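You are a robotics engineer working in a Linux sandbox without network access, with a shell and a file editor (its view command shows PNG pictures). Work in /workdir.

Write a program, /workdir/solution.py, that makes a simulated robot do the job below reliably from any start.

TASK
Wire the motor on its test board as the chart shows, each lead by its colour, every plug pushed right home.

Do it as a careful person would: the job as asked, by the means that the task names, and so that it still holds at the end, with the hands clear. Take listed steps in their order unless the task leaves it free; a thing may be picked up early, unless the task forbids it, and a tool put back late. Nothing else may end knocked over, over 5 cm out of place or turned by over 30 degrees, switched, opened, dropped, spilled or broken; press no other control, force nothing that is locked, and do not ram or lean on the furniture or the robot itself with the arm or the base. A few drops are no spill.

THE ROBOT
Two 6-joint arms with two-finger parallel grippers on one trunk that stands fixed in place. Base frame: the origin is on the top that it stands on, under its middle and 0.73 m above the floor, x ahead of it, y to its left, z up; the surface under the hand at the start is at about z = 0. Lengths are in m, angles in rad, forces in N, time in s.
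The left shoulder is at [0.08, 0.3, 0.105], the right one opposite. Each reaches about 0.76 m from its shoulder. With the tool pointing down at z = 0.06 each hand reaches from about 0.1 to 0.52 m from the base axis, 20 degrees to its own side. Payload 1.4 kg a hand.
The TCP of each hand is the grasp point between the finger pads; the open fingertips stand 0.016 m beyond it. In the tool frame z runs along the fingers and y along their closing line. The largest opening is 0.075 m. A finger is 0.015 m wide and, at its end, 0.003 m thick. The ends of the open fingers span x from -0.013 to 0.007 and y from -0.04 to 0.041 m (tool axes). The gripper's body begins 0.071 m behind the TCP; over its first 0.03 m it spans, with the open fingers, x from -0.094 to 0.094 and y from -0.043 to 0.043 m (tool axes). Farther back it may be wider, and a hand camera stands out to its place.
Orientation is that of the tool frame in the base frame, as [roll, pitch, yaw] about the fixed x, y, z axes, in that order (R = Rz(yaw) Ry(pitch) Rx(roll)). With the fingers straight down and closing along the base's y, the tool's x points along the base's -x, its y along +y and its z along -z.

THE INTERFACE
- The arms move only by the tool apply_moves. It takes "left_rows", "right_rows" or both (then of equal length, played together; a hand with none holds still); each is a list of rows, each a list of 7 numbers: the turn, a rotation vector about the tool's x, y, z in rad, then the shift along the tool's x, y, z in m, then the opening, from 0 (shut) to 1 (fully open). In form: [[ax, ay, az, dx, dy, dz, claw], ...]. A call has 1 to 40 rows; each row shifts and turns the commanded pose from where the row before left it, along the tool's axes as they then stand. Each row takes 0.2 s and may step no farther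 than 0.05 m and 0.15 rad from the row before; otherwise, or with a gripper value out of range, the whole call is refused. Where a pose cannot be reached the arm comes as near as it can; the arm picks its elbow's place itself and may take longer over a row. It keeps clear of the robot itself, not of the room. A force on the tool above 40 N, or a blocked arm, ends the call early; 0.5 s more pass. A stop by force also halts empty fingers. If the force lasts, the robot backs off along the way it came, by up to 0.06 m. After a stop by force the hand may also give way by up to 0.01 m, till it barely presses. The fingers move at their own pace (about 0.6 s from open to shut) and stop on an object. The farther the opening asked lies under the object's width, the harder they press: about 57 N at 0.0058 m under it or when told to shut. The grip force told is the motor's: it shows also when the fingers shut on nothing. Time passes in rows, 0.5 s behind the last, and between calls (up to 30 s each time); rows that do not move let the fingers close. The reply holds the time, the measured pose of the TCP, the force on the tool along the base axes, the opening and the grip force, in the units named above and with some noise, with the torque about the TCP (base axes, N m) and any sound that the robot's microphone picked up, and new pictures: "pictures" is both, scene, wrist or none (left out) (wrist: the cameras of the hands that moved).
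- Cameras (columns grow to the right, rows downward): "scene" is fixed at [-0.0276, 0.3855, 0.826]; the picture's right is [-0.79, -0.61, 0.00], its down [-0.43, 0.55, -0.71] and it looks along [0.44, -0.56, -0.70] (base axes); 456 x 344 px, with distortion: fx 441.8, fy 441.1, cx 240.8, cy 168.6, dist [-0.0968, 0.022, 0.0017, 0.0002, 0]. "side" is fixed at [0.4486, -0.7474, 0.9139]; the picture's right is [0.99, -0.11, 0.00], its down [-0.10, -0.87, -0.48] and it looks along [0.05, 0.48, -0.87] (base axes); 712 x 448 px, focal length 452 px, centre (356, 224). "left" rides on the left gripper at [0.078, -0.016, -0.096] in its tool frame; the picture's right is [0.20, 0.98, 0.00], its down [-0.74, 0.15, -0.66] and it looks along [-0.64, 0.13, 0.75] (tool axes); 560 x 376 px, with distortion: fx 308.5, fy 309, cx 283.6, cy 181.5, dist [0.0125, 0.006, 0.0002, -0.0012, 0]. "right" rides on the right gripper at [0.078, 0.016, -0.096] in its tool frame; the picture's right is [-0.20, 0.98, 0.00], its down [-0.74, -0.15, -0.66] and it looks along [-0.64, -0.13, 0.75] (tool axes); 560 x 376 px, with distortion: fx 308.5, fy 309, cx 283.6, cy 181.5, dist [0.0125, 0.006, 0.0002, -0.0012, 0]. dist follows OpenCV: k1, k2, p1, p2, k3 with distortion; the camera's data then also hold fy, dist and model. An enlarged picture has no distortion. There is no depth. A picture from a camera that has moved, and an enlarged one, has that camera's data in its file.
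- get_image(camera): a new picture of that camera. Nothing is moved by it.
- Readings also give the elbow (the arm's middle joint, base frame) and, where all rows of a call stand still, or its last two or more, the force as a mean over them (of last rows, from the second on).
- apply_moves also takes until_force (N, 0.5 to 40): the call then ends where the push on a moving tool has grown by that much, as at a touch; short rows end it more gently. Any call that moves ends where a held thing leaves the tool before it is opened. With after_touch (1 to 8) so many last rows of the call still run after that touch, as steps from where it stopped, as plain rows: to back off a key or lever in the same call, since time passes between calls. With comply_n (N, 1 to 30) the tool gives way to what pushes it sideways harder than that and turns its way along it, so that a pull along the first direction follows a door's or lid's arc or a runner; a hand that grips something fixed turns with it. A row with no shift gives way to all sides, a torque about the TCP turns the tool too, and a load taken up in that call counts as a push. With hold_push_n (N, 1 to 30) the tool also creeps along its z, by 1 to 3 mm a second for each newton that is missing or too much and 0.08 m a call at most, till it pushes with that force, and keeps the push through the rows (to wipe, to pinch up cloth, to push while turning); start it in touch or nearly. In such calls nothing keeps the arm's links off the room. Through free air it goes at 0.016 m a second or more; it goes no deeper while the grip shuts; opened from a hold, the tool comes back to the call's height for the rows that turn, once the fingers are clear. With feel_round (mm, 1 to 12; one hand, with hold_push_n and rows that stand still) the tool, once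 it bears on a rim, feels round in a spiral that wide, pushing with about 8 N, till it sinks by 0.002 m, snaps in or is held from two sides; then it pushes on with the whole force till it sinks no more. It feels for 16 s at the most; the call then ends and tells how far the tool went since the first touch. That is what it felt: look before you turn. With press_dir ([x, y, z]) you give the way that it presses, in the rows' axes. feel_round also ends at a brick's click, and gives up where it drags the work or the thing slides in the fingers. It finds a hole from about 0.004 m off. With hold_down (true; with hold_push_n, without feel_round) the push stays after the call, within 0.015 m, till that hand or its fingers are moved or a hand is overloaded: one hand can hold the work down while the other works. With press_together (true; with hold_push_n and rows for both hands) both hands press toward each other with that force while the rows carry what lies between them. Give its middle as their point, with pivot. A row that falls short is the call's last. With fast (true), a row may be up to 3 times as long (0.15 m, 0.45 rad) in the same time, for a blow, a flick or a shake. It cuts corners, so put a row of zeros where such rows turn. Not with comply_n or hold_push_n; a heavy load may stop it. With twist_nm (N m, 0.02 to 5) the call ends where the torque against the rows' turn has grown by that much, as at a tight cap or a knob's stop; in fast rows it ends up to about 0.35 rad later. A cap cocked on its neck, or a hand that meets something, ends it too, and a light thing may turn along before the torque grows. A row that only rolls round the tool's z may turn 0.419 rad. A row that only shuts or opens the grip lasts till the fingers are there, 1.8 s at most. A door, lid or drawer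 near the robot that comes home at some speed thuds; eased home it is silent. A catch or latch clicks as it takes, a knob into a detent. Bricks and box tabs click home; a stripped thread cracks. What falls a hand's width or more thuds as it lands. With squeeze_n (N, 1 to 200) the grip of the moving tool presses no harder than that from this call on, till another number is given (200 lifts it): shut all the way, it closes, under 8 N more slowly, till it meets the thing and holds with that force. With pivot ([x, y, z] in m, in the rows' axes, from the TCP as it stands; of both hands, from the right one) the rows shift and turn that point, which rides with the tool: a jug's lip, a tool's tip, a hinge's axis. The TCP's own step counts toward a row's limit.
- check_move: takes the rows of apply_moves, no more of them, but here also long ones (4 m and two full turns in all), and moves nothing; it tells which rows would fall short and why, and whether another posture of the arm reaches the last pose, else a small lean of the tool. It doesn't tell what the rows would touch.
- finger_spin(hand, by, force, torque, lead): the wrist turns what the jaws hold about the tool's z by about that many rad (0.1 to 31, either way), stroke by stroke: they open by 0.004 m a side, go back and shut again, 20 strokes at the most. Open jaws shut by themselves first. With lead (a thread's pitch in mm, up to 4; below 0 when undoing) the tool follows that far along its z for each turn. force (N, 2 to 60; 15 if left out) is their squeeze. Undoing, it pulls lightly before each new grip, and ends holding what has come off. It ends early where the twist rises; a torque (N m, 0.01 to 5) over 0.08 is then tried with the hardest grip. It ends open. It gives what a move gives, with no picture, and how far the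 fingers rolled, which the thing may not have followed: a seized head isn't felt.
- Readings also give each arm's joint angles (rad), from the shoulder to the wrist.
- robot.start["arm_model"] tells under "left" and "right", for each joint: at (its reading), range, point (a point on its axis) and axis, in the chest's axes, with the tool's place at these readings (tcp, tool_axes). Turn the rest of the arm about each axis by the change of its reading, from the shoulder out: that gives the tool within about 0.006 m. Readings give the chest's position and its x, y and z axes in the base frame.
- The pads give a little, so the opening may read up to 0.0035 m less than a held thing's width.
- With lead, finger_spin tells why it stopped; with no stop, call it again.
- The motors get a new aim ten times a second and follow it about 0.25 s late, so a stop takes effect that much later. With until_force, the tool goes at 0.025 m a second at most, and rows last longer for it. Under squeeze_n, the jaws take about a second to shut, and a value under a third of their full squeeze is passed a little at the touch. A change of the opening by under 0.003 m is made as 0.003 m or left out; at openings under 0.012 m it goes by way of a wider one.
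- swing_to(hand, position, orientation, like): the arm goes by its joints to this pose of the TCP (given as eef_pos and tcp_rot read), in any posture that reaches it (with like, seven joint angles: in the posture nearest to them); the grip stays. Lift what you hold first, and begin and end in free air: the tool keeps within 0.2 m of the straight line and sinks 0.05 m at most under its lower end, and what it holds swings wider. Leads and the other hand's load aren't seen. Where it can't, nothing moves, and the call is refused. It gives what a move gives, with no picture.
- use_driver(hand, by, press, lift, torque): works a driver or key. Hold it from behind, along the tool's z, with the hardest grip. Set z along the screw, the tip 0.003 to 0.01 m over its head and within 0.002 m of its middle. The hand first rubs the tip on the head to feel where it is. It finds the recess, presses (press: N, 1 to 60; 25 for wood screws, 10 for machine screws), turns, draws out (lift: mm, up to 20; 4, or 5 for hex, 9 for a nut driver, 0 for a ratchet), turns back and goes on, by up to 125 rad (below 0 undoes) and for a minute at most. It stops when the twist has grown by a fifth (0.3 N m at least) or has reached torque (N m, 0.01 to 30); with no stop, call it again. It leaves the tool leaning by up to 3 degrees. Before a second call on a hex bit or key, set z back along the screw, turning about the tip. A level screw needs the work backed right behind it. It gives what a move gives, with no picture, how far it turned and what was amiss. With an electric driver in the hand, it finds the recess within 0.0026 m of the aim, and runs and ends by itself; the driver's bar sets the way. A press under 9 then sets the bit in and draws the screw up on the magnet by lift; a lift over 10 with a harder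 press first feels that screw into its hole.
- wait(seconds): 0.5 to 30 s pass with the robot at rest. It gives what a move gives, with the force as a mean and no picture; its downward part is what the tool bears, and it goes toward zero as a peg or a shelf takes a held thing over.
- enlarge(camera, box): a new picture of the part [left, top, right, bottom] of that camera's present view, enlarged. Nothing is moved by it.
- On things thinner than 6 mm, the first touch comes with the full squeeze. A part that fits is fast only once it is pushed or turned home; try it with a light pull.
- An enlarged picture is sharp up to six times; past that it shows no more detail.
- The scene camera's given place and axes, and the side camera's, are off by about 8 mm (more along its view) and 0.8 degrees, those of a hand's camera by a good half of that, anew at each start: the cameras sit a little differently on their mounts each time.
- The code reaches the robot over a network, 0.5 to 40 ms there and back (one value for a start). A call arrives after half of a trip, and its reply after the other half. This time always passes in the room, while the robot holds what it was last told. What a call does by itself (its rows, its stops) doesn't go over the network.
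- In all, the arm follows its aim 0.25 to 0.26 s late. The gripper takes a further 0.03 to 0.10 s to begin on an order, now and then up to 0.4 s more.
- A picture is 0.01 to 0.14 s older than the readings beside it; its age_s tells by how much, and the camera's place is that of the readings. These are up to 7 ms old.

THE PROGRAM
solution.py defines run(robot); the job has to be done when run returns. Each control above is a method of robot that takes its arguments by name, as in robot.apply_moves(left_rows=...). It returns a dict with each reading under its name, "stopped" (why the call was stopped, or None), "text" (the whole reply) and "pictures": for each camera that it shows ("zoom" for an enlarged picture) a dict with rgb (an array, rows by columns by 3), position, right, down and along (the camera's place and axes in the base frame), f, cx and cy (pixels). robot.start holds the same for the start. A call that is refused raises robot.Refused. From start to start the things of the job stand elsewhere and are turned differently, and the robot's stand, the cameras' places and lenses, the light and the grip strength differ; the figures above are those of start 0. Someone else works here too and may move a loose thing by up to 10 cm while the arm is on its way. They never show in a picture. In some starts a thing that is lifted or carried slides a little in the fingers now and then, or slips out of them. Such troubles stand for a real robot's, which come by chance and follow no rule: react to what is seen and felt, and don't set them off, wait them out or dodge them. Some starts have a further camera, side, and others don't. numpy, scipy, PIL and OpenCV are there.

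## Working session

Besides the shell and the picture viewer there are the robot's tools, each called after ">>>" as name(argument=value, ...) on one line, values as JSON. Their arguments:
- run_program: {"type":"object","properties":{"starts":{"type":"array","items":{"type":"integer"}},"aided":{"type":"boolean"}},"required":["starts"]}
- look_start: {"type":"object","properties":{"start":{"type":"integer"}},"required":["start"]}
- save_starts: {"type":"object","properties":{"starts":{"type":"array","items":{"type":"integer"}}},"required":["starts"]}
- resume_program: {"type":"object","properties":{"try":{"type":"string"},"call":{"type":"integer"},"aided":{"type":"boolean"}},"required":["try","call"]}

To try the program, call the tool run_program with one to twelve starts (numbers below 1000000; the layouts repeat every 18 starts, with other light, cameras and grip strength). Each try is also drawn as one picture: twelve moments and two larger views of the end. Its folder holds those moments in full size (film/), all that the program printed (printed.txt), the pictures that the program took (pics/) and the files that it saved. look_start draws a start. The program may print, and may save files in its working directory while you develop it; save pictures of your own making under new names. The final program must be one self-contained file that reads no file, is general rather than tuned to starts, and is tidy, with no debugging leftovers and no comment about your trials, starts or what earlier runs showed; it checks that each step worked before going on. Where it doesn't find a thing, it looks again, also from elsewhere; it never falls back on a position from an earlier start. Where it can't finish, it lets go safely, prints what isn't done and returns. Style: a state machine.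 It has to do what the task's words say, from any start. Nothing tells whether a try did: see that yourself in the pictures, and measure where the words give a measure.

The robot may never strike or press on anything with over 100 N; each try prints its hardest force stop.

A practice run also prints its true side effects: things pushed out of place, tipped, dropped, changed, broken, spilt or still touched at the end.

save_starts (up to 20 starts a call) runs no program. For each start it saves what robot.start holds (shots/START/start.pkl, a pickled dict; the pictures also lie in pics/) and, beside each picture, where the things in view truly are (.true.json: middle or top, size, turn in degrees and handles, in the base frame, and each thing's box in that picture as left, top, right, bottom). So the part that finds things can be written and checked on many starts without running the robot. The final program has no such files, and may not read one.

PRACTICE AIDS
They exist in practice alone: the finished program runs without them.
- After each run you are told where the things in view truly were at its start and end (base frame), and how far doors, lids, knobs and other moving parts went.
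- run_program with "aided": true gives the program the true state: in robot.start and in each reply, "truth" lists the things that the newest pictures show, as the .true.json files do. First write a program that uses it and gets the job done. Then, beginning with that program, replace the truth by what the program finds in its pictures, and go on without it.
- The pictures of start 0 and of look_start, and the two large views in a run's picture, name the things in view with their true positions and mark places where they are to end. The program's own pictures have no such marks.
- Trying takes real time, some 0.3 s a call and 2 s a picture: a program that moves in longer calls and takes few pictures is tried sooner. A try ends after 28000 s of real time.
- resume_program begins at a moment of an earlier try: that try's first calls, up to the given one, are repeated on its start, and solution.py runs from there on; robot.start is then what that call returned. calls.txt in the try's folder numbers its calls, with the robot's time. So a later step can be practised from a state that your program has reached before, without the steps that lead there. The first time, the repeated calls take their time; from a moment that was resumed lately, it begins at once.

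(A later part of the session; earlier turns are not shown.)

```bash
cd /workdir; cat s/i_job*
```

```text
# ------------------------------------------------------------------ the job
HOIST, TRAILING, PROUD, SURE, ROUND, ROUNDS = .54, .23, .0015, 1.48, 8, 3
IN_HAND = np.array([.012, 0, .022])


class Job:
    """The state machine. Each state is a method that returns the next one, or raises Trouble."""

    def __init__(self, robot):
        self.robot = robot
        self.arms = [Arm(robot, hand) for hand in ('left', 'right')]
        self.arm = self.worker = self.B = self.C = self.wiring = self.held = self.anchor = self.landed = None
        self.calibrated, self.views, self.seated, self.eyes = [], [], {}, []
        self.loose, self.tries = {colour: [] for colour in COLOURS}, dict.fromkeys(COLOURS, 0)
        self.looks, self.presses = dict.fromkeys(SOCKETS, 0), dict.fromkeys(SOCKETS, 0)
        self.setbacks, self.socket, self.proud, self.shaken = 0, None, set(), False
        self.fixtures = [post(np.eye(4), (.02, 0), .032, 1.), post(np.eye(4), (.02, 0), .05, .03)]
        self.fixtures += [cube(picture['position'], .07) for name, picture in robot.start['pictures'].items() if name in ('scene', 'side')]

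    # ---- what stands in the room
    def other(self):
        return self.arms[self.arm is self.arms[0]]

    def standing(self):
        return [post(self.B, SOCKETS[name], BODY_RADIUS, .09) for name in self.seated if name != self.socket]

    def cables(self, height=.16):
        """Where the cables of the seated plugs may be; the loop of a whole lead falls toward the motor."""
        zones = []
        for colour in COLOURS:
            ends = np.array([SOCKETS[name] for name in self.seated if self.seated[name] == colour])
            if len(ends):
                (x0, y0), (x1, y1) = ends.min(0), ends.max(0)
                zones.append(solid(self.B, (x0, x1, y0, .07 if len(ends) > 1 else y1), height, rounding=.008))
        return np.reshape(zones, (-1, 16))

    def solids(self, cables=0., arm=None):
        """All that the moving arm must keep clear of, with the cables up to a height; or the `arm`, once the other has made way."""
        other = self.arms[(arm or self.arm) is self.arms[0]]
        chart = [solid(self.B, (-.28, .28, .125, .45), .28)] if self.C is None else chart_solids(self.C)
        limbs = [] if other is self.arm else [cube(ball[:3], ball[3]) for ball in other.balls(other.q, FULL_GAP)[0][::-2]]
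        return np.array([*self.fixtures, post(np.eye(4), other.base, BASE_RADIUS, BASE_TOP), *board_solids(self.B), *chart, *limbs,
                         *self.standing(), *(self.cables(cables) if cables else [])])

    def clutter(self):
        """The solids together with the loose plugs."""
        return np.array([*self.solids(), *(plug_solid(plug) for plugs in self.loose.values() for plug in plugs)])

    def hole(self, name):
        return ap(self.B, [*SOCKETS[name], TOP])

    def farness(self, name):
        """How far a socket lies toward the end of the board that is away from the working arm, where plugs are best reared."""
        return -np.sign(ap(inv(self.B), self.worker.base)[0]) * SOCKETS[name][0]

    def ends(self, colour):
        return sorted(self.wiring[colour], key=self.farness, reverse=True)

    def leads(self):
        """The leads in their turn: those at the far end last, and at each end the back row first, where no loop is in the way yet."""
        return sorted(self.wiring, key=lambda colour: (sum(map(self.farness, self.wiring[colour])) > 0,
                                                       -sum(SOCKETS[name][1] for name in self.wiring[colour])))

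    def plugging(self, arm, held, name):
        return plan_plugging(arm, held, self.hole(name), self.solids(arm=arm), self.cables())

    def best_hold(self, *names):
        """The arm and the hold on a plug that suit these sockets best."""
        def cost(arm, angle):
            costs = [sum(self.plugging(arm, held_plug(angle + slip), name)[0] for name in names) for slip in rad([0, -2, 4, 8])]
            return (costs[0] + np.minimum(costs[1:], 5 * len(names)).sum()) / 4 + 3 * abs(angle - WORK_ANGLE) + 2 * (arm is not self.worker)

        options = [(cost(arm, angle), arm, angle) for arm in self.arms for angle in rad(np.arange(-1, 48, 5))]
        least, arm, angle = min(options, key=lambda option: option[0])
        P('  hold', names, arm.hand, round(deg(angle)), round(least, 2))  #D
        if least == np.inf:
            raise Trouble(f'no hand reaches {" and ".join(names)}')
        return arm, held_plug(angle)

    # ---- moving
    def travel(self, q, floor=.02, pace=1., rest=3):
        """Go to joint angles by a clear way. A plug whose lead is fast at its other end stays within the cable's reach."""
        if q is None:
            raise Trouble('a place is out of reach')
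        arm, leash = self.arm, (self.anchor, LEAD_REACH) if self.held and self.anchor is not None else None
        arm.follow(arm.route(q, self.solids(.14), floor=floor, leash=leash), pace=pace, rest=rest)

    def swing_over(self, goal):
        """Carry a plug over the fast end of its lead in a wide arc, so that the cable is drawn out of the board's gaps and lifted."""
        arm, start = self.arm, self.arm.T[:3, 3]
        if self.anchor is None or np.linalg.norm((goal - start)[:2]) < .16:
            return
        if not self.upright:
            start = self.anchor + (LEAD_REACH - .01) * unit((start - self.anchor) * [1, 1, 0])
        for t in (0, .15, .4, .7):
            stops = (self.over(start + t * (goal - start), height) for height in np.arange(.38, .09, -.02))
            q = next((q for q in stops if q is not None and np.linalg.norm(arm.pose(q)[:3, 3] - self.anchor) < LEAD_REACH - .008 * (t == 0)), None)
            if q is not None and arm.room(q, self.solids(.14)) > .01:
                self.travel(q, pace=.7, rest=0)

    def come_over(self, T):
        """Go above the pose T, as high over the cables as the arm can reach."""
        out = unit((T[:3, 3] - self.arm.base) * [1, 1, 0])
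        poses = [shifted(T, height * UP + away * out) for height in (.085, .06, .04, .02) for away in (0, .02, -.02)]
        self.travel(next((q for q in map(self.arm.reach, poses) if q is not None), None), floor=.04, pace=.7)

    def shift(self, by, pace=.5, rest=3):
        self.arm.follow(self.arm.line(shifted(self.arm.T, by)), pace=pace, rest=rest)

    def over(self, at, height):
        """Joint angles that have the hand over a place, leaning no more than it must."""
        out = (at - self.arm.base) * [1, 1, 0]
        at = self.arm.base + unit(out) * np.clip(np.linalg.norm(out), .2 + .2 * height, .62 - .2 * height) + height * UP
        return self.arm.lean(frame(attitude(bearing(-out), 0), at))

    def hold(self, plug):
        self.held = plug
        self.arm.load = np.zeros((0, 4)) if plug is None else plug_balls(plug)

    def grips(self):
        return self.arm.gap == 0 and .008 < self.arm.span < .0135

    def let_go(self):
        self.arm.grip(OPEN_TO_PASS)
        self.hold(None)
        self.shift(.05 * unit(3 * UP - self.arm.T[:3, 2]))

    def park(self):
        q = np.array([self.arm.q[0], -.55, .35, 1., 0, 0])
        self.travel(q, rest=0)
        self.travel(np.r_[np.sign(self.arm.base[1]) * .6, q[1:]])

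    def use(self, arm):
        """Make this the moving arm, after the other one has been put out of its way."""
        if arm is not self.arm:
            self.arm = self.arms[arm is self.arms[0]]
            self.park()
            self.arm = arm
        if arm not in self.calibrated:
            self.calibrate()

    # ---- seeing
    def screens(self):
        return board_solids(self.B) + chart_solids(self.C)

    def face(self, sight):
        """Bring the hand's camera where it has the best sight, from elsewhere than lately; tells whether that could be done."""
        self.arm.gap = .015
        q = sight.vantage(self.arm, self.solids(.16), self.eyes)
        if q is not None:
            self.travel(q, floor=.06)
            self.eyes.append(self.arm.eye)
        return q is not None

    def calibrate(self):
        """Look at the board from many sides, and learn from that how the arm's readings err."""
        arm, start, rng, sights, views = self.arm, self.B, np.random.default_rng(0), [], []
        arm.gap = FULL_GAP
        while len(sights) < 8:
            if len(views) > 24:
                raise Trouble('the board is not seen well enough')
            solids, wary, options = self.solids(.16), len(sights) < 2, []
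            for _ in range(600):
                target = ap(self.B, [rng.uniform(-.1, .12), rng.uniform(-.1, -.03), TOP])
                q = arm.reach(camera_pose(arm, target, bearing(arm.base - target) + rng.uniform(-1.7, 1.7), rng.uniform(0, .7),
                                          rng.uniform(.28 if wary else .19, .42)), .1)
                if q is not None and arm.room(q, solids, floor=.08) > (.03 if wary else .02):
                    novelty = min([np.linalg.norm((q - read) * [2, 1, 1, 1, 2, 1]) for read, _ in views] + [9])
                    options.append((novelty - .4 * np.linalg.norm(q - arm.q), q))
            if not options:
                raise Trouble('no place to look at the board from')
            arm.follow(arm.route(max(options, key=lambda option: option[0])[1], solids, .03 if wary else .015, .06), rest=4)
            view = arm.look()
            views.append((arm.read, view))
            CB = match_discs(view, inv(view.T) @ self.B, .06 if len(sights) < 3 else .025)
            if CB is not None:
                CB, covariance, rims = fit_edges(view, CB, .01)
                if (rims > .6).sum() >= 3:
                    sights.append((arm.read, view, CB, covariance))
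                    self.B, misfit, tips = calibrate(arm, sights, start, .002 if self.calibrated else .015)
        P('cal', arm.hand, len(views), round(misfit, 2), tips, deg(arm.offset), self.B[:2, 3], deg(bearing(self.B[:, 0])))  #D
        for read, view in views:
            view.T = arm.pose(read + arm.error(read + arm.offset)) @ arm.mount
            self.views.append(view)
        if self.calibrated:
            self.B = start
        self.calibrated.append(arm)

    def survey(self):
        """Bring the places of the loose plugs up to date from a new picture; returns those of the lead in work that it shows."""
        view, seen = self.arm.look(), {}
        supports, screens = np.array(board_solids(self.B)), np.array(chart_solids(self.C)[:1] + self.standing())
        for colour, known in self.loose.items():
            count = 2 - list(self.seated.values()).count(colour)
            seen[colour] = [plug for plug in find_loose(view, colour, supports, screens) if plug.score > 1.2][:count] if count else []
            hidden = [plug for plug in known if np.isnan(view.sample(view.pixels(plug.at(np.array([[0, MIDDLE]]))))).any()
                      and all(np.linalg.norm(plug.tip - other.tip) > .015 for other in seen[colour])]
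            self.loose[colour] = (seen[colour] + hidden)[:count]
        import sys; keep(sys._getframe(1).f_code.co_name.replace('refine', 'near'), self, loose={c: [(p.tip, p.axis, p.score) for p in ps] for c, ps in seen.items()})  #D
        return seen[self.colour]

    def refine(self, within):
        """Find the plug that is to be picked again, now from close by and `within` a distance of its place; None if it is not seen."""
        def moved(plug):
            return np.linalg.norm(plug.at(MIDDLE) - self.plug.at(MIDDLE))

        plug = min((plug for plug in self.survey() if moved(plug) < within), key=moved, default=None)
        rough = plug or self.plug
        fit = fit_loose(self.arm.look(ap(inv(self.arm.T), rough.at(.027)), .11), rough)
        P('  lying', plug is not None, (rough.at(MIDDLE) - self.plug.at(MIDDLE)) * 1000, round(deg(wrap(bearing(rough.axis) - bearing(self.plug.axis)))), round(rough.score, 2), 'fit', (fit.at(MIDDLE) - rough.at(MIDDLE)) * 1000, deg([wrap(bearing(fit.axis) - bearing(rough.axis)), fit.axis[2]]), round(fit.score, 2))  #D
        keep('lying', self, rough=(rough.tip, rough.axis), fit=(fit.tip, fit.axis))  #D
        return fit if fit.score > .45 and np.linalg.norm(fit.at(MIDDLE) - rough.at(MIDDLE)) < .025 else plug

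    def look_in_hand(self):
        if not self.grips():
            raise Trouble('the plug is gone from the fingers')
        return self.arm.look(IN_HAND, .1)

    def measure_held(self, *views):
        """Find the plug between the fingers; the views since it last moved there count together."""
        mount = self.arm.mount
        plug = find_held(views, mount, self.colour, self.held, rad(np.arange(-15, 26, 5)))
        P('  held', plug.tip * 1000, deg([grip_angle(plug), plug.axis[1]]), round(plug.score, 2)); keep('held', self, held=(plug.tip, plug.axis), before=(self.held.tip, self.held.axis), views=[slim(v) for v in views[:-1]])  #D
        joint = self.held_views and find_held([*self.held_views[:2], *views], mount, self.colour, self.held, [])
        if joint: P('  joint', joint.tip * 1000, deg([grip_angle(joint), joint.axis[1]]), round(joint.score, 2))  #D
        if joint and joint.score > plug.score - .08:
            plug, self.held_views = joint, [*self.held_views, *views]
        else:
            self.held_views = list(views)
        if plug.score < .6:
            raise Trouble('the plug in the hand is not seen')
        self.hold(plug)
        if grip_angle(plug) > STEEPEST_GRIP:
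            raise Trouble('the plug lies across the fingers')

    def board_here(self, least=.9):
        """The board's pose as the hand's camera has it now, and how much of each socket's rim is seen."""
        view = self.arm.look()
        CB, _, rims = fit_edges(view, inv(view.T) @ self.B, .004)
        if (rims > .6).sum() < 2:
            moved = match_discs(view, inv(view.T) @ self.B, .02)
            if moved is not None:
                CB, _, rims = max((CB, _, rims), fit_edges(view, moved, .004), key=lambda fit: fit[2].sum())
        keep('board', self, CB=CB)  #D
        if rims[rims > .25].sum() < least:
            raise Trouble('the sockets are not seen')
        P('  board', (ap(view.T @ CB, [*SOCKETS[self.socket or 'E'], TOP]) - self.hole(self.socket or 'E')) * 1000, deg(logr((view.T @ CB @ inv(self.B))[:3, :3])), ' '.join(f'{r * 10:.0f}' for r in rims))  #D
        return view.T @ CB, dict(zip(SOCKETS, rims))

    def standing_out(self, board, name):
        """How far the plug in a socket stands out of it; None if that is not to be seen from here."""
        home = Plug(ap(board, [*SOCKETS[name], TOP - PIN_LENGTH]), -board[:3, 2])
        out, score = fit_standing(self.arm.look(ap(inv(self.arm.T), home.at(MIDDLE))), self.seated[name], home)
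        P('  out', name, round(out * 1000, 1), round(score, 2)); keep('seated', self, home=(home.tip, home.axis), fit=(home.at(out), home.axis), name=name)  #D
        return out if score > .45 else None

    # ---- the states: getting ready
    def find_board(self):
< truncated lines 261-473 >
...ainst the wall of a block."""
        arm, held = self.arm, self.held
        if arm is not self.worker or not self.grasp.square or self.grasp.way < 0:
            return self.lay
        best, hold = self.best_hold(self.socket)
        angle = min(grip_angle(hold), WORK_ANGLE) if best is arm else WORK_ANGLE
        rearing = plan_rearing(arm, held, angle, self.B, self.solids(), self.cables(), self.anchor)
        if not rearing:
            return self.lay
        if self.anchor is None and self.landed is None and self.side(rearing.spot) != self.side(arm.T[:3, 3]):
            self.landed = self.side(rearing.spot)
            return self.hoist
        lean, tilt, toward = rearing.lean, rearing.tilt, rearing.toward
        P('  site', ap(inv(self.B), rearing.spot), round(deg(bearing(self.B[:3, :3].T @ toward))), deg([lean, tilt]))  #D
        T = rearing.pose(lean, tilt)
        self.swing_over(rearing.spot)
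        self.travel(arm.lean(shifted(T, .03 * UP - .016 * toward)), floor=.01, pace=.7, rest=0)
        arm.follow(arm.line(shifted(T, .002 * UP - .01 * toward)), pace=.5)
        if arm.settle(shifted(T, -.01 * toward), held.tip, .002, tries=3) > .02:
            raise Trouble('the hand is held back')
        arm.follow(arm.line(T, step=.004), push=2.5 * toward, point=held.tip, pace=.3)
        rearing.spot = rearing.spot - toward * (arm.miss(T, GRIP_POINT, 0)[:3] @ toward)
        P('  wall', (arm.miss(T, GRIP_POINT, 0)[:3] @ np.c_[toward, UP] * 1000).round(1)); arm.look(IN_HAND, .12); keep('wall', self)  #D
        arm.grip(0, 1)
        push = 3.3
        trace = []  #D
        for _ in range(14):
            if lean < rad(45):
                tilt += np.clip(rearing.last_tilt - tilt, -rad(7), rad(7))
            aim = arm.lean(rearing.pose(max(lean - rad(12), UPRIGHT_ANGLE), tilt), GRIP_POINT)
            if aim is None:
                break
            arm.follow([aim], push=push * toward, point=GRIP_POINT, pace=.3)
            before, lean = lean, np.arcsin(np.clip((rearing.spot - ap(arm.T, GRIP_POINT)) @ toward / rearing.length, -1, 1))
            trace.append(f'{push:.1f}:{deg(lean):.0f}+{deg(np.arcsin(arm.T[:3, 2] @ -toward)):.0f}/{(ap(arm.T, GRIP_POINT)[2] - rearing.length * np.cos(lean)) * 1000:.0f}')  #D
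            if lean + tilt < angle + rad(4):
                break
            push = np.clip(push + np.interp(before - lean, rad([2, 6, 14]), [.7, 0, -1.]), 1.5, 3 / np.cos(min(lean, rad(65))))
        P('  arc', *trace)  #D
        arm.grip(0)
        self.hold(held_plug(angle))
        self.shift(.01 * UP - .03 * toward)
        self.held_views, first = [], self.look_in_hand()
        self.shift(.03 * UP)
        self.measure_held(first, self.look_in_hand())
        if not .028 < (self.held.tip - GRIP_POINT) @ self.held.axis < .047:
            raise Trouble('the plug is not held by its body')
        self.upright = True
        if self.anchor is None and self.landed != self.side(self.hole(self.socket)):
            self.landed = self.side(self.hole(self.socket))
            return self.hoist
        return self.hover

    # ---- the states: plugging it in
    def hover(self):
        arm, hole = self.arm, self.hole(self.socket)
        cost, self.bearing = self.plugging(arm, self.held, self.socket)
        P('  plugging', arm.hand, round(cost, 2), self.bearing and round(deg(wrap(self.bearing - bearing(arm.base - hole)))))  #D
        if self.bearing is None:
            return self.relay
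        self.swing_over(hole)
        self.come_over(plugging_pose(self.held, hole, UP, self.bearing))
        first, angle = self.look_in_hand(), grip_angle(self.held)
        arm.follow(arm.line(plugging_pose(self.held, hole + .015 * UP, UP, self.bearing), self.held.tip), pace=.5, rest=3)
        self.measure_held(first, self.look_in_hand())
        self.misses = 0
        return self.aim if abs(grip_angle(self.held) - angle) < rad(6) else self.hover

    def relay(self):
        """The plug is held too much askew for its socket: set it into a spare one, where it can be gripped anew."""
        arm, hold = self.best_hold(self.socket)
        costs = {name: self.plugging(self.arm, self.held, name)[0] + self.plugging(arm, hold, name)[0] +
                 10 * np.linalg.norm(self.hole(name) - self.hole(self.socket))
                 for name in SOCKETS if name not in self.seated and name not in self.wiring[self.colour]}
        if min(costs.values(), default=np.inf) == np.inf:
            raise Trouble('the plug is held askew')
        self.socket = min(costs, key=costs.get)
        return self.hover

    def aim(self):
        arm, board = self.arm, self.board_here()[0]
        self.mouth, self.up = ap(board, [*SOCKETS[self.socket], TOP]), board[:3, 2]
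        aside = .0013 * heading(2.4 * self.misses) * (self.misses > 1)
        self.goal = plugging_pose(self.held, self.mouth + aside, self.up, self.bearing)
        arm.follow(arm.line(shifted(self.goal, .005 * self.up), self.held.tip, .004), pace=.3)
        miss = arm.settle(shifted(self.goal, .0025 * self.up), self.held.tip, .0008, upright=.3)
        P('  aimed', round(miss * 1000, 1), self.off())  #D
        return self.enter

    def off(self):  #D
        return (self.arm.miss(self.goal, self.held.tip, 57.3) * [1000, 1000, 1000, 1, 1, 1]).round(1)  #D

    def bear(self, force):
        """Push the held plug along its socket; tells whether it was heard to snap in."""
        return 'snap' in self.arm.follow([self.arm.q], push=-force * self.up, point=self.held.tip, pace=.3)

    def depth(self):
        return (self.mouth - ap(self.arm.T, self.held.tip)) @ self.up

    def enter(self):
        """Set the pin in lightly. If it stands on the rim instead, learn from that touch where its tip is."""
        arm, sunk = self.arm, shifted(self.goal, -.004 * self.up)
        arm.follow(arm.line(sunk, self.held.tip, .003), pace=.2)
        trace = [self.off()[:3]]  #D
        for _ in range(3):
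            if self.depth() < .0025:
                arm.settle(sunk, self.held.tip, .0005, upright=.3, tries=1)
                trace.append(self.off()[:3])  #D
        self.bear(8)
        trace.append(self.off()[:3])  #D
        if .0025 < self.depth() < .0065:
            self.bear(13)
        P('  entry', *trace, 'N', self.off())  #D
        if self.depth() > .0065:
            return self.press
        self.misses += 1
        self.bear(2)
        first, board = self.look_in_hand(), inv(arm.T) @ self.board_here()[0]
        self.shift(.015 * self.up, .3)
        self.measure_held(first, self.look_in_hand())
        mouth, up, eye = ap(board, [*SOCKETS[self.socket], TOP]), board[:3, 2], arm.mount[:3, 3]
        tip = eye + (self.held.tip - eye) * ((mouth - eye) @ up) / ((self.held.tip - eye) @ up)
        P('  MISS', (self.held.tip - mouth) * 1000, (tip - mouth) * 1000)  #D
        if self.misses > 5:
            raise Trouble('the pin does not find the socket')
        if np.linalg.norm(tip - self.held.tip) < .003 and np.linalg.norm(tip - mouth) > .002:
            self.hold(Plug(tip, self.held.axis))
        return self.aim

    def press(self):
        """Push harder by steps, till one step after the snap or till the robot ends the push."""
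        snapped = False
        trace = []  #D
        try:
            for force in range(15, 37, 3):
                before, snapped = snapped, self.bear(force) or snapped
                trace.append(f'{force}:{self.off()[2]}/{self.arm.reply[self.arm.hand + "_contact_force"][2]}' + '*' * snapped)  #D
                if before:
                    break
        except Stopped:
            P('  STOPPED')  #D
            snapped = self.depth() > .0065
        P('  press', *trace, self.off())  #D
        self.bear(0)
        if snapped or self.socket in self.seated:
            return self.release
        self.withdraw()
        self.misses += 1
        if self.misses > 5:
            raise Trouble('the plug does not snap in')
        self.held_views, first = [], self.look_in_hand()
        self.shift(.01 * self.up, .3)
        self.measure_held(first, self.look_in_hand())
        return self.aim

    def release(self):
        name = self.socket
        if name not in self.seated:
            self.seated[name] = self.colour
            self.loose[self.colour] = self.loose[self.colour][:self.anchor is None]
        self.looks[name] = 0
        self.proud.discard(name)
        self.let_go()
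        self.judge(name, *self.board_here(0))
        film(self)  #D
        self.shift(.05 * UP, rest=0)
        return self.choose

    # ---- the states: checking and putting right
    def judge(self, name, board, rims):
        """Take note of a plug that stands proud or is gone; tells whether the picture shows how things are."""
        out = self.standing_out(board, name)
        if out is None and rims[name] > .85:
            del self.seated[name]
        elif out is not None and out > PROUD:
            self.proud.add(name)
        return out is not None or name not in self.seated

    def inspect(self):
        """Look the plugs over once more, since a dragged cable may have lifted one."""
        names = [name for name in SOCKETS if name in self.seated and self.looks[name] < 3]
        if not names:
            return self.finish
        self.use(self.worker)
        self.socket = None
        names = [name for name in names if np.linalg.norm(self.hole(name) - self.hole(names[0])) < .095]
        for name in names:
            self.looks[name] += 1
        self.face(Sight(np.array([self.hole(name) + .015 * UP for name in names]), self.screens(), .19, .8))
        sight = self.board_here(0)
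        for name in names:
            if self.judge(name, *sight):
                self.looks[name] = 3
        return self.choose

    def regrip(self, back, *later):
        """Take hold of the plug that stands in the socket, so far `back` from its tip and in a way that suits the `later` sockets too."""
        name = self.socket
        arm, held = self.best_hold(name, *later)
        held = held_plug(grip_angle(held), back)
        self.use(arm)
        self.bearing, arm.gap = self.plugging(arm, held, name)[1], OPEN_TO_PASS + .004
        if self.bearing is None:
            raise Trouble('the other arm is in the way')
        T = plugging_pose(held, self.hole(name), UP, self.bearing)
        self.come_over(T)
        arm.follow(arm.line(shifted(T, .025 * UP)), pace=.5, rest=3)
        board = self.board_here(0)[0]
        out = self.standing_out(board, name)
        self.mouth, self.up = ap(board, [*SOCKETS[name], TOP]), board[:3, 2]
        self.goal = plugging_pose(held, self.mouth, self.up, self.bearing)
        T = shifted(self.goal, ((out or 0) - PIN_LENGTH) * self.up)
        arm.follow(arm.line(T), pace=.4)
        arm.settle(T, GRIP_POINT, .0015, tries=4)
        arm.grip(0)
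        P('  regripped', arm.span, (arm.miss(T, GRIP_POINT, 57.3) * [1000, 1000, 1000, 1, 1, 1]).round(1)); film(self)  #D
        if not self.grips():
            if out is None:
                del self.seated[name]
            raise Trouble('the grip missed the plug')
        self.held_views, self.upright = [], True
        self.hold(held)

    def reseat(self):
        self.regrip(GRIP_BACK)
        return self.press

    def move_over(self):
        """Take a plug out of the spare socket, to put it into its own."""
        name = next(name for name in self.ends(self.colour) if name not in self.seated)
        self.regrip(DEEP_GRIP, name)
        self.withdraw()
        self.socket = name
        self.shift(.06 * UP, rest=0)
        return self.hover

    def withdraw(self):
        """Pull the held plug, harder by steps, till its pin is clear of the socket."""
        for force in range(3, 37, 3):
            self.bear(-force)
            P('  pull', force, self.off(), self.arm.span)  #D
            if self.depth() < .002:
                break
        clear = self.depth() < .002 and self.grips()
        self.bear(0)
        if not clear:
            self.seated[self.socket] = self.colour
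            self.proud.add(self.socket)
            raise Trouble('the plug is not drawn')
        self.seated.pop(self.socket, None)
        self.arm.follow(self.arm.line(shifted(self.goal, .015 * self.up), self.held.tip), pace=.4)

    def unplug(self):
        """Draw the lead's first plug again, so that the lead can be paid out afresh."""
        self.socket = next(name for name in self.seated if self.seated[name] == self.colour)
        self.regrip(DEEP_GRIP)
        self.withdraw()
        self.anchor, self.landed, self.setbacks = None, self.side(self.mouth), 0
        self.shift(.06 * UP, rest=0)
        self.plug = self.held.moved(self.arm.T)
        return self.hoist

    def drop(self):
        self.let_go()
        if self.socket in self.seated:
            self.judge(self.socket, *self.board_here(0))
        return self.choose

    def finish(self):
        if self.arm is not None:
            self.park()
        film(self, .3)  #D
        return None

    def recover(self, state, why):
        """The state that follows when one has had trouble."""
        self.setbacks += 1
        if state == self.finish:
            return None
        if self.wiring is None:
            return self.find_board if self.setbacks < 3 else self.finish
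        self.shaken |= state in (self.rear, self.hover, self.aim, self.enter, self.reseat, self.move_over, self.unplug)
        self.shaken |= isinstance(why, Stopped) and state != self.locate
        if self.held and self.grips() and self.socket not in self.seated and state not in (self.lay, self.drop):
            return self.lay
        if self.arm.gap == 0:
            return self.drop
        if self.anchor is not None and state in (self.seek, self.plan, self.approach, self.pick) and self.setbacks % 3 == 0:
            return self.unplug
        return self.choose

    def report(self):
        if self.wiring is None:
            print('Not done: the board or the chart was not made out, so nothing is wired.')
        for colour, names in (self.wiring or {}).items():
            for name in names:
                if self.seated.get(name) != colour:
                    print(f'Not done: the {colour} lead is not plugged into {name}.')
                elif name in self.proud:
                    print(f'Not done: the {colour} plug in {name} is not right home.')


def run(robot):
    job = Job(robot)
    state = job.find_board
    while state:
        P(state.__name__, getattr(job, 'colour', ''), getattr(job, 'socket', ''), 'call', robot.calls)  #D
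        try:
            state = state()
        except Exception as why:
            P('TROUBLE', why if isinstance(why, Trouble) else traceback.format_exc()); film(job)  #D
            TROUBLES.append(why)  #D
            if len(TROUBLES) > STOP: return  #D
            state = job.recover(state, why)
        if robot.calls > LIMIT: return  #D
    job.report()
```

```bash
cd /workdir; sed -n 258,476p s/i_job.py
```

```text
    # ---- the states: getting ready
    def find_board(self):
        cameras = [name for name in ('scene', 'side') if name in self.robot.start['pictures']]
        camera = cameras[self.setbacks % len(cameras)]
        self.B = search_board(View(self.robot.get_image(camera=camera)['pictures'][camera]))[1]
        self.worker = min(self.arms, key=lambda arm: np.linalg.norm(arm.base - self.B[:3, 3]))
        self.use(self.worker)
        return self.read_chart

    def read_chart(self):
        """Find the chart in the pictures taken so far, and look at it till its lines are plain."""
        self.C, views = search_chart(self.views, self.B)[1], []
        for _ in range(6):
            face = self.C @ CHART_FACE
            self.face(Sight(ap(face, grid(-.18, .19, .08, .25, .04, .01).reshape(-1, 3)), board_solids(self.B), .36, 0, face[:3, 2]))
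            views.append(self.arm.look())
            score, self.C = search_chart(self.views + views, self.B)
            self.wiring = read_chart(views[-3:], self.C) or read_chart(self.views + views, self.C)
            P('chart', round(score, 2), ap(self.C, [0, .0965, 0]), deg(bearing(self.C[:, 0])), self.wiring, read_chart(views, self.C) is not None)  #D
            REC.append(dict(tag='chart', views=[slim(v) for v in views], B=self.B))  #D
            if self.wiring:
                self.setbacks = 0
                return self.choose
        raise Trouble('the chart is not read')

    def locate(self):
        """See whether the board still stands where it did."""
        self.shaken = False
        self.use(self.worker)
        for slack in (.025, .05, .08):
            self.face(Sight(ap(self.B, HOLES), self.screens(), .3))
            view = self.arm.look()
            guesses = [inv(view.T) @ self.B, match_discs(view, inv(view.T) @ self.B, slack)]
            CB, _, rims = max((fit_edges(view, CB, .01) for CB in guesses if CB is not None), key=lambda fit: fit[2].sum())
            B = view.T @ CB
            P('  located', (B - self.B)[:3, 3] * 1000, round(deg(bearing((inv(self.B) @ B)[:, 0])), 1), ' '.join(f'{r * 10:.0f}' for r in rims))  #D
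            if (rims > .6).sum() >= 4:
                if np.abs(ap(B, HOLES) - ap(self.B, HOLES))[:, :2].max() > .008:
                    self.B = flat(*B[:2, 3], bearing(B[:, 0]))
                break
        return self.choose

    def take_up(self, colour, socket):
        if socket != self.socket:
            self.setbacks, self.eyes, self.failed = 0, [], []
        self.colour, self.socket = colour, socket
        self.anchor = next((self.hole(name) + .04 * UP for name in self.seated if self.seated[name] == colour and name != socket), None)

    def choose(self):
        """Take up the next thing to be done; a lead that has had many tries waits till the others have had theirs."""
        if self.shaken:
            return self.locate
        for name, colour in self.seated.items():
            if name not in self.wiring[colour] and self.tries[colour] < ROUND * ROUNDS:
                self.tries[colour] += 1
                self.take_up(colour, name)
                return self.move_over
            if name in self.proud and self.presses[name] < 3:
                self.presses[name] += 1
                self.take_up(colour, name)
                return self.reseat
        todo = [(colour, name) for colour in self.leads() for name in self.ends(colour)
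                if name not in self.seated and self.tries[colour] < ROUND * ROUNDS - 1]
        if not todo:
            return self.inspect
        self.take_up(*min(todo, key=lambda item: self.tries[item[0]] // ROUND))
        self.tries[self.colour] += 1
        return self.seek

    # ---- the states: fetching a plug
    def seek(self):
        """Look for a loose plug of the lead, each time where it is the most likely to lie and has not been looked for."""
        self.use(self.worker)
        spots = ap(self.B, grid(-.45, .55, -.3, .3, .025, .12).reshape(-1, 3))
        spots = spots if self.anchor is None else spots[np.linalg.norm((spots - self.anchor)[:, :2], axis=1) < LEAD_REACH + .06]
        sight = Sight(cast(spots, -UP + 0 * spots, np.array(board_solids(self.B))) + .01 * UP, self.screens(), .27)
        for plug in self.loose[self.colour]:
            sight.weights += 40 * np.exp(-(np.linalg.norm(sight.spots - plug.at(MIDDLE), axis=1) / .08) ** 2)
        doubtful = []
        for _ in range(12):
            seen = self.face(sight) and self.survey()
            sight.weights *= 1 - ramp(sight.quality(self.arm, self.arm.T), 0, .4) * .9
            if seen and seen[0].score < SURE and all(np.linalg.norm(seen[0].tip - plug.tip) > .02 for plug in doubtful):
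                seen = self.face(Sight(seen[0].at(np.array([0, .03, .06])) + .004 * UP, self.screens(), .18)) and self.survey()
                doubtful += seen[:1] if seen else []
            if seen and seen[0].score > SURE:
                return self.plan
        if not doubtful:
            raise Trouble(f'no loose {self.colour} plug is seen')
        self.loose[self.colour] = [max(doubtful, key=lambda plug: plug.score)]
        return self.plan

    def elbow_room(self, plug):
        """From the place where a plug is gripped to the nearest other loose plug's axis."""
        others = [other.at(np.linspace(0, .055, 12)) for plugs in self.loose.values() for other in plugs
                  if np.linalg.norm(other.at(MIDDLE) - plug.at(MIDDLE)) > .008]
        return np.linalg.norm((np.reshape(others, (-1, 3)) - plug.at(GRIP_BACK))[:, :2], axis=1).min(initial=1)

    def plan(self):
        """Settle which plug is taken, by which arm and how."""
        options = []
        for arm in (self.worker, self.other()):
            for plug in self.loose[self.colour]:
                grasp, cost = plan_grasp(arm, plug, self.solids(arm=arm), self.failed)
                cost += np.interp(self.elbow_room(plug), [.012, .028], [40, 0]) + np.interp(plug.score, [1.2, 1.5], [60, 0])
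                options += [(cost + 110 * (arm is not self.worker), arm, plug, grasp)] if grasp else []
            if any(option[0] < 130 for option in options):
                break
        if not options:
            raise Trouble(f'the {self.colour} plug is out of reach')
        _, arm, self.plug, self.grasp = min(options, key=lambda option: option[0])
        P('  plan', arm.hand, ap(inv(self.B), self.plug.at(MIDDLE)), round(deg(bearing(self.B[:3, :3].T @ self.plug.axis))), round(self.plug.score, 2), self.grasp.way, deg([self.grasp.skew, self.grasp.roll, self.grasp.tilt]), round(_))  #D
        self.use(arm)
        return self.approach

    def approach(self):
        """Go over the plug, till a look from there finds it where it was thought to be."""
        arm = self.arm
        for _ in range(3):
            T = self.grasp.pose(self.plug)
            arm.gap = OPEN_TO_LOOK
            stops = (arm.lean(shifted(T, -back * T[:3, 2])) for back in (.065, .045, .03))
            self.travel(next((q for q in stops if q is not None), None))
            plug = self.refine(.13)
            grasp = plug and plan_grasp(arm, plug, self.solids(), self.failed)[0]
            if not grasp:
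                break
            self.plug, self.grasp = plug, grasp
            change = inv(T) @ grasp.pose(plug)
            if np.linalg.norm(change[:3, 3]) < .02 and np.linalg.norm(logr(change[:3, :3])) < rad(25):
                return self.pick
        raise Trouble('the plug is not where it was')

    def pick(self):
        arm, grasp = self.arm, self.grasp
        T = grasp.pose(self.plug)
        arm.follow(arm.line(shifted(T, -.028 * T[:3, 2])), pace=.6, rest=3)
        plug = self.refine(.015) or self.plug
        T = grasp.pose(plug)
        arm.gap = np.clip(self.elbow_room(plug) - .003, grasp.gap - .01, grasp.gap)
        arm.settle(shifted(T, -.014 * T[:3, 2]), GRIP_POINT, .0015, upright=.5)
        arm.follow(arm.line(shifted(T, -.002 * UP), step=.005), push=-2 * UP, pace=.3)
        P('  gap', arm.gap, arm.miss(T, GRIP_POINT, 0)[:3] * 1000)  #D
        self.failed.append(T)
        if arm.miss(T, GRIP_POINT, 0)[2] < -.0075:
            self.shift(.035 * UP)
            raise Trouble('the fingers do not get down to the plug')
        arm.grip(0)
        lying = plug.moved(inv(arm.T))
        P('  grip', arm.span, lying.at(GRIP_BACK) * 1000, round(deg(grip_angle(lying))))  #D
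        self.shift(.035 * UP)
        film(self); arm.look(np.array([0, 0, .01]), .12); keep('picked', self)  #D
        if not self.grips():
            raise Trouble('the grip missed the plug')
        self.hold(held_plug(grip_angle(lying), np.clip((lying.tip - GRIP_POINT) @ lying.axis, .03, .044)))
        self.plug, self.upright, self.landed, self.failed = plug, False, None, []
        self.loose[self.colour] = [other for other in self.loose[self.colour] if np.linalg.norm(other.tip - plug.tip) > .01][:self.anchor is None]
        return self.rear

    def side(self, at):
        """The end of the board, as the sign of its x, that a place is nearer to."""
        return np.sign(ap(inv(self.B), at)[0])

    def hoist(self):
        """Lift the lead till it hangs free of the others, and pay it out on the bare table at the end of the board where it is to land."""
        arm, ends = self.arm, np.array([self.landed, 1, 1])
        for height in (.15, .3, .42, HOIST):
            self.travel(self.over(self.plug.at(.09), height), pace=.5, rest=0)
        arm.send([], rest=6)
        film(self)  #D
        spots, hole = ap(self.B, ends * grid(.24, .37, -.24, .11, .02, 0).reshape(-1, 3)), self.hole(self.socket) * [1, 1, 0]
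        self.loose[self.colour] = []
        clutter = self.clutter()
        dragged = hole + TRAILING * unit(spots - hole)
        cost = np.linalg.norm(spots - dragged, axis=1) / 2 + np.abs(np.linalg.norm(spots - arm.base, axis=1) - .33) / 2
        best = (cost - np.minimum(distances(clutter, spots), .12) - np.minimum(distances(clutter, dragged), .1) +
                3 * np.maximum(.24 - np.linalg.norm(dragged - arm.base, axis=1), 0)).argmin()
        spot = spots[best]
        drop, end = spot - .07 * unit(spot - arm.base), spot + .09 * unit(hole - spot)
        self.travel(self.over(drop, HOIST), pace=.4, rest=5)
        for t, height in ((0, .4), (.1, .33), (.5, .25), (.8, .16), (1, .11)):
            self.travel(self.over(drop + t * (end - drop), height), pace=.4, rest=0)
        self.plug = Plug(dragged[best], unit(spot - end))
        self.loose[self.colour] = [self.plug]
        P('  spot', ap(inv(self.B), spot)); film(self)  #D
        return self.hover if self.upright else self.rear

    def lay(self):
        """Put the plug down where the working arm can take it well."""
        arm, clutter, way, options = self.arm, self.clutter(), np.sign(grip_angle(self.held)), []
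        home = ap(self.B, [.25 * self.side(arm.T[:3, 3]), -.02, 0]) if self.anchor is None else self.anchor
        for at in ap(self.B, grid(-.33, .34, -.24, .1, .03, BODY_RADIUS).reshape(-1, 3)):
            cost = np.linalg.norm(at - home) + 3 * max(.075 - distances(clutter, at[None])[0], 0) + max(ap(inv(self.B), at)[1], 0)
            cost += np.interp(np.linalg.norm(at - self.worker.base), [.15, .27, .38, .6], [.3, 0, 0, .3]) + .3 * np.linalg.norm(at - arm.T[:3, 3])
            for turn in rad([0, -30, 30, -60, 60, -80, 80]):
                axis = heading(bearing(self.worker.base - at) + turn)
                bent = 0 if self.anchor is None else abs(wrap(bearing(axis) - bearing(at - self.anchor)))
                options.append((cost + .03 * abs(turn) + .08 * bent, Plug(at + MIDDLE * axis, axis)))
        for _, plug in sorted(options, key=lambda option: option[0]):
            for tilt in sorted(range(0, 36, 5), key=lambda tilt: abs(grip_angle(self.held) - way * np.pi / 2 - rad(tilt))):
                pitch = grip_angle(self.held) - way * np.pi / 2 - rad(tilt)
                T = shifted(Grasp(way, 0, 0, tilt).pose(plug), (.002 + abs(np.sin(pitch)) * (GRIP_BACK if way * pitch < 0 else .018)) * UP)
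                q = arm.reach(T)
                if q is not None and arm.room(q, self.solids(), OPEN_TO_PASS, -.02, False) > .005:
                    self.swing_over(T[:3, 3])
                    self.travel(arm.lean(shifted(T, .04 * UP)), pace=.6, rest=0)
                    arm.follow(arm.line(T), pace=.4)
                    self.loose[self.colour].insert(0, plug)
                    self.let_go()
                    P('  laid', ap(inv(self.B), plug.at(MIDDLE)), tilt); film(self)  #D
                    return self.choose
        raise Trouble('no place to lay the plug')

    def rear(self):
        """Turn the plug between the lightly shut fingers, with its tip against the wall of a block."""
        arm, held = self.arm, self.held
        if arm is not self.worker or not self.grasp.square or self.grasp.way < 0:
            return self.lay
```

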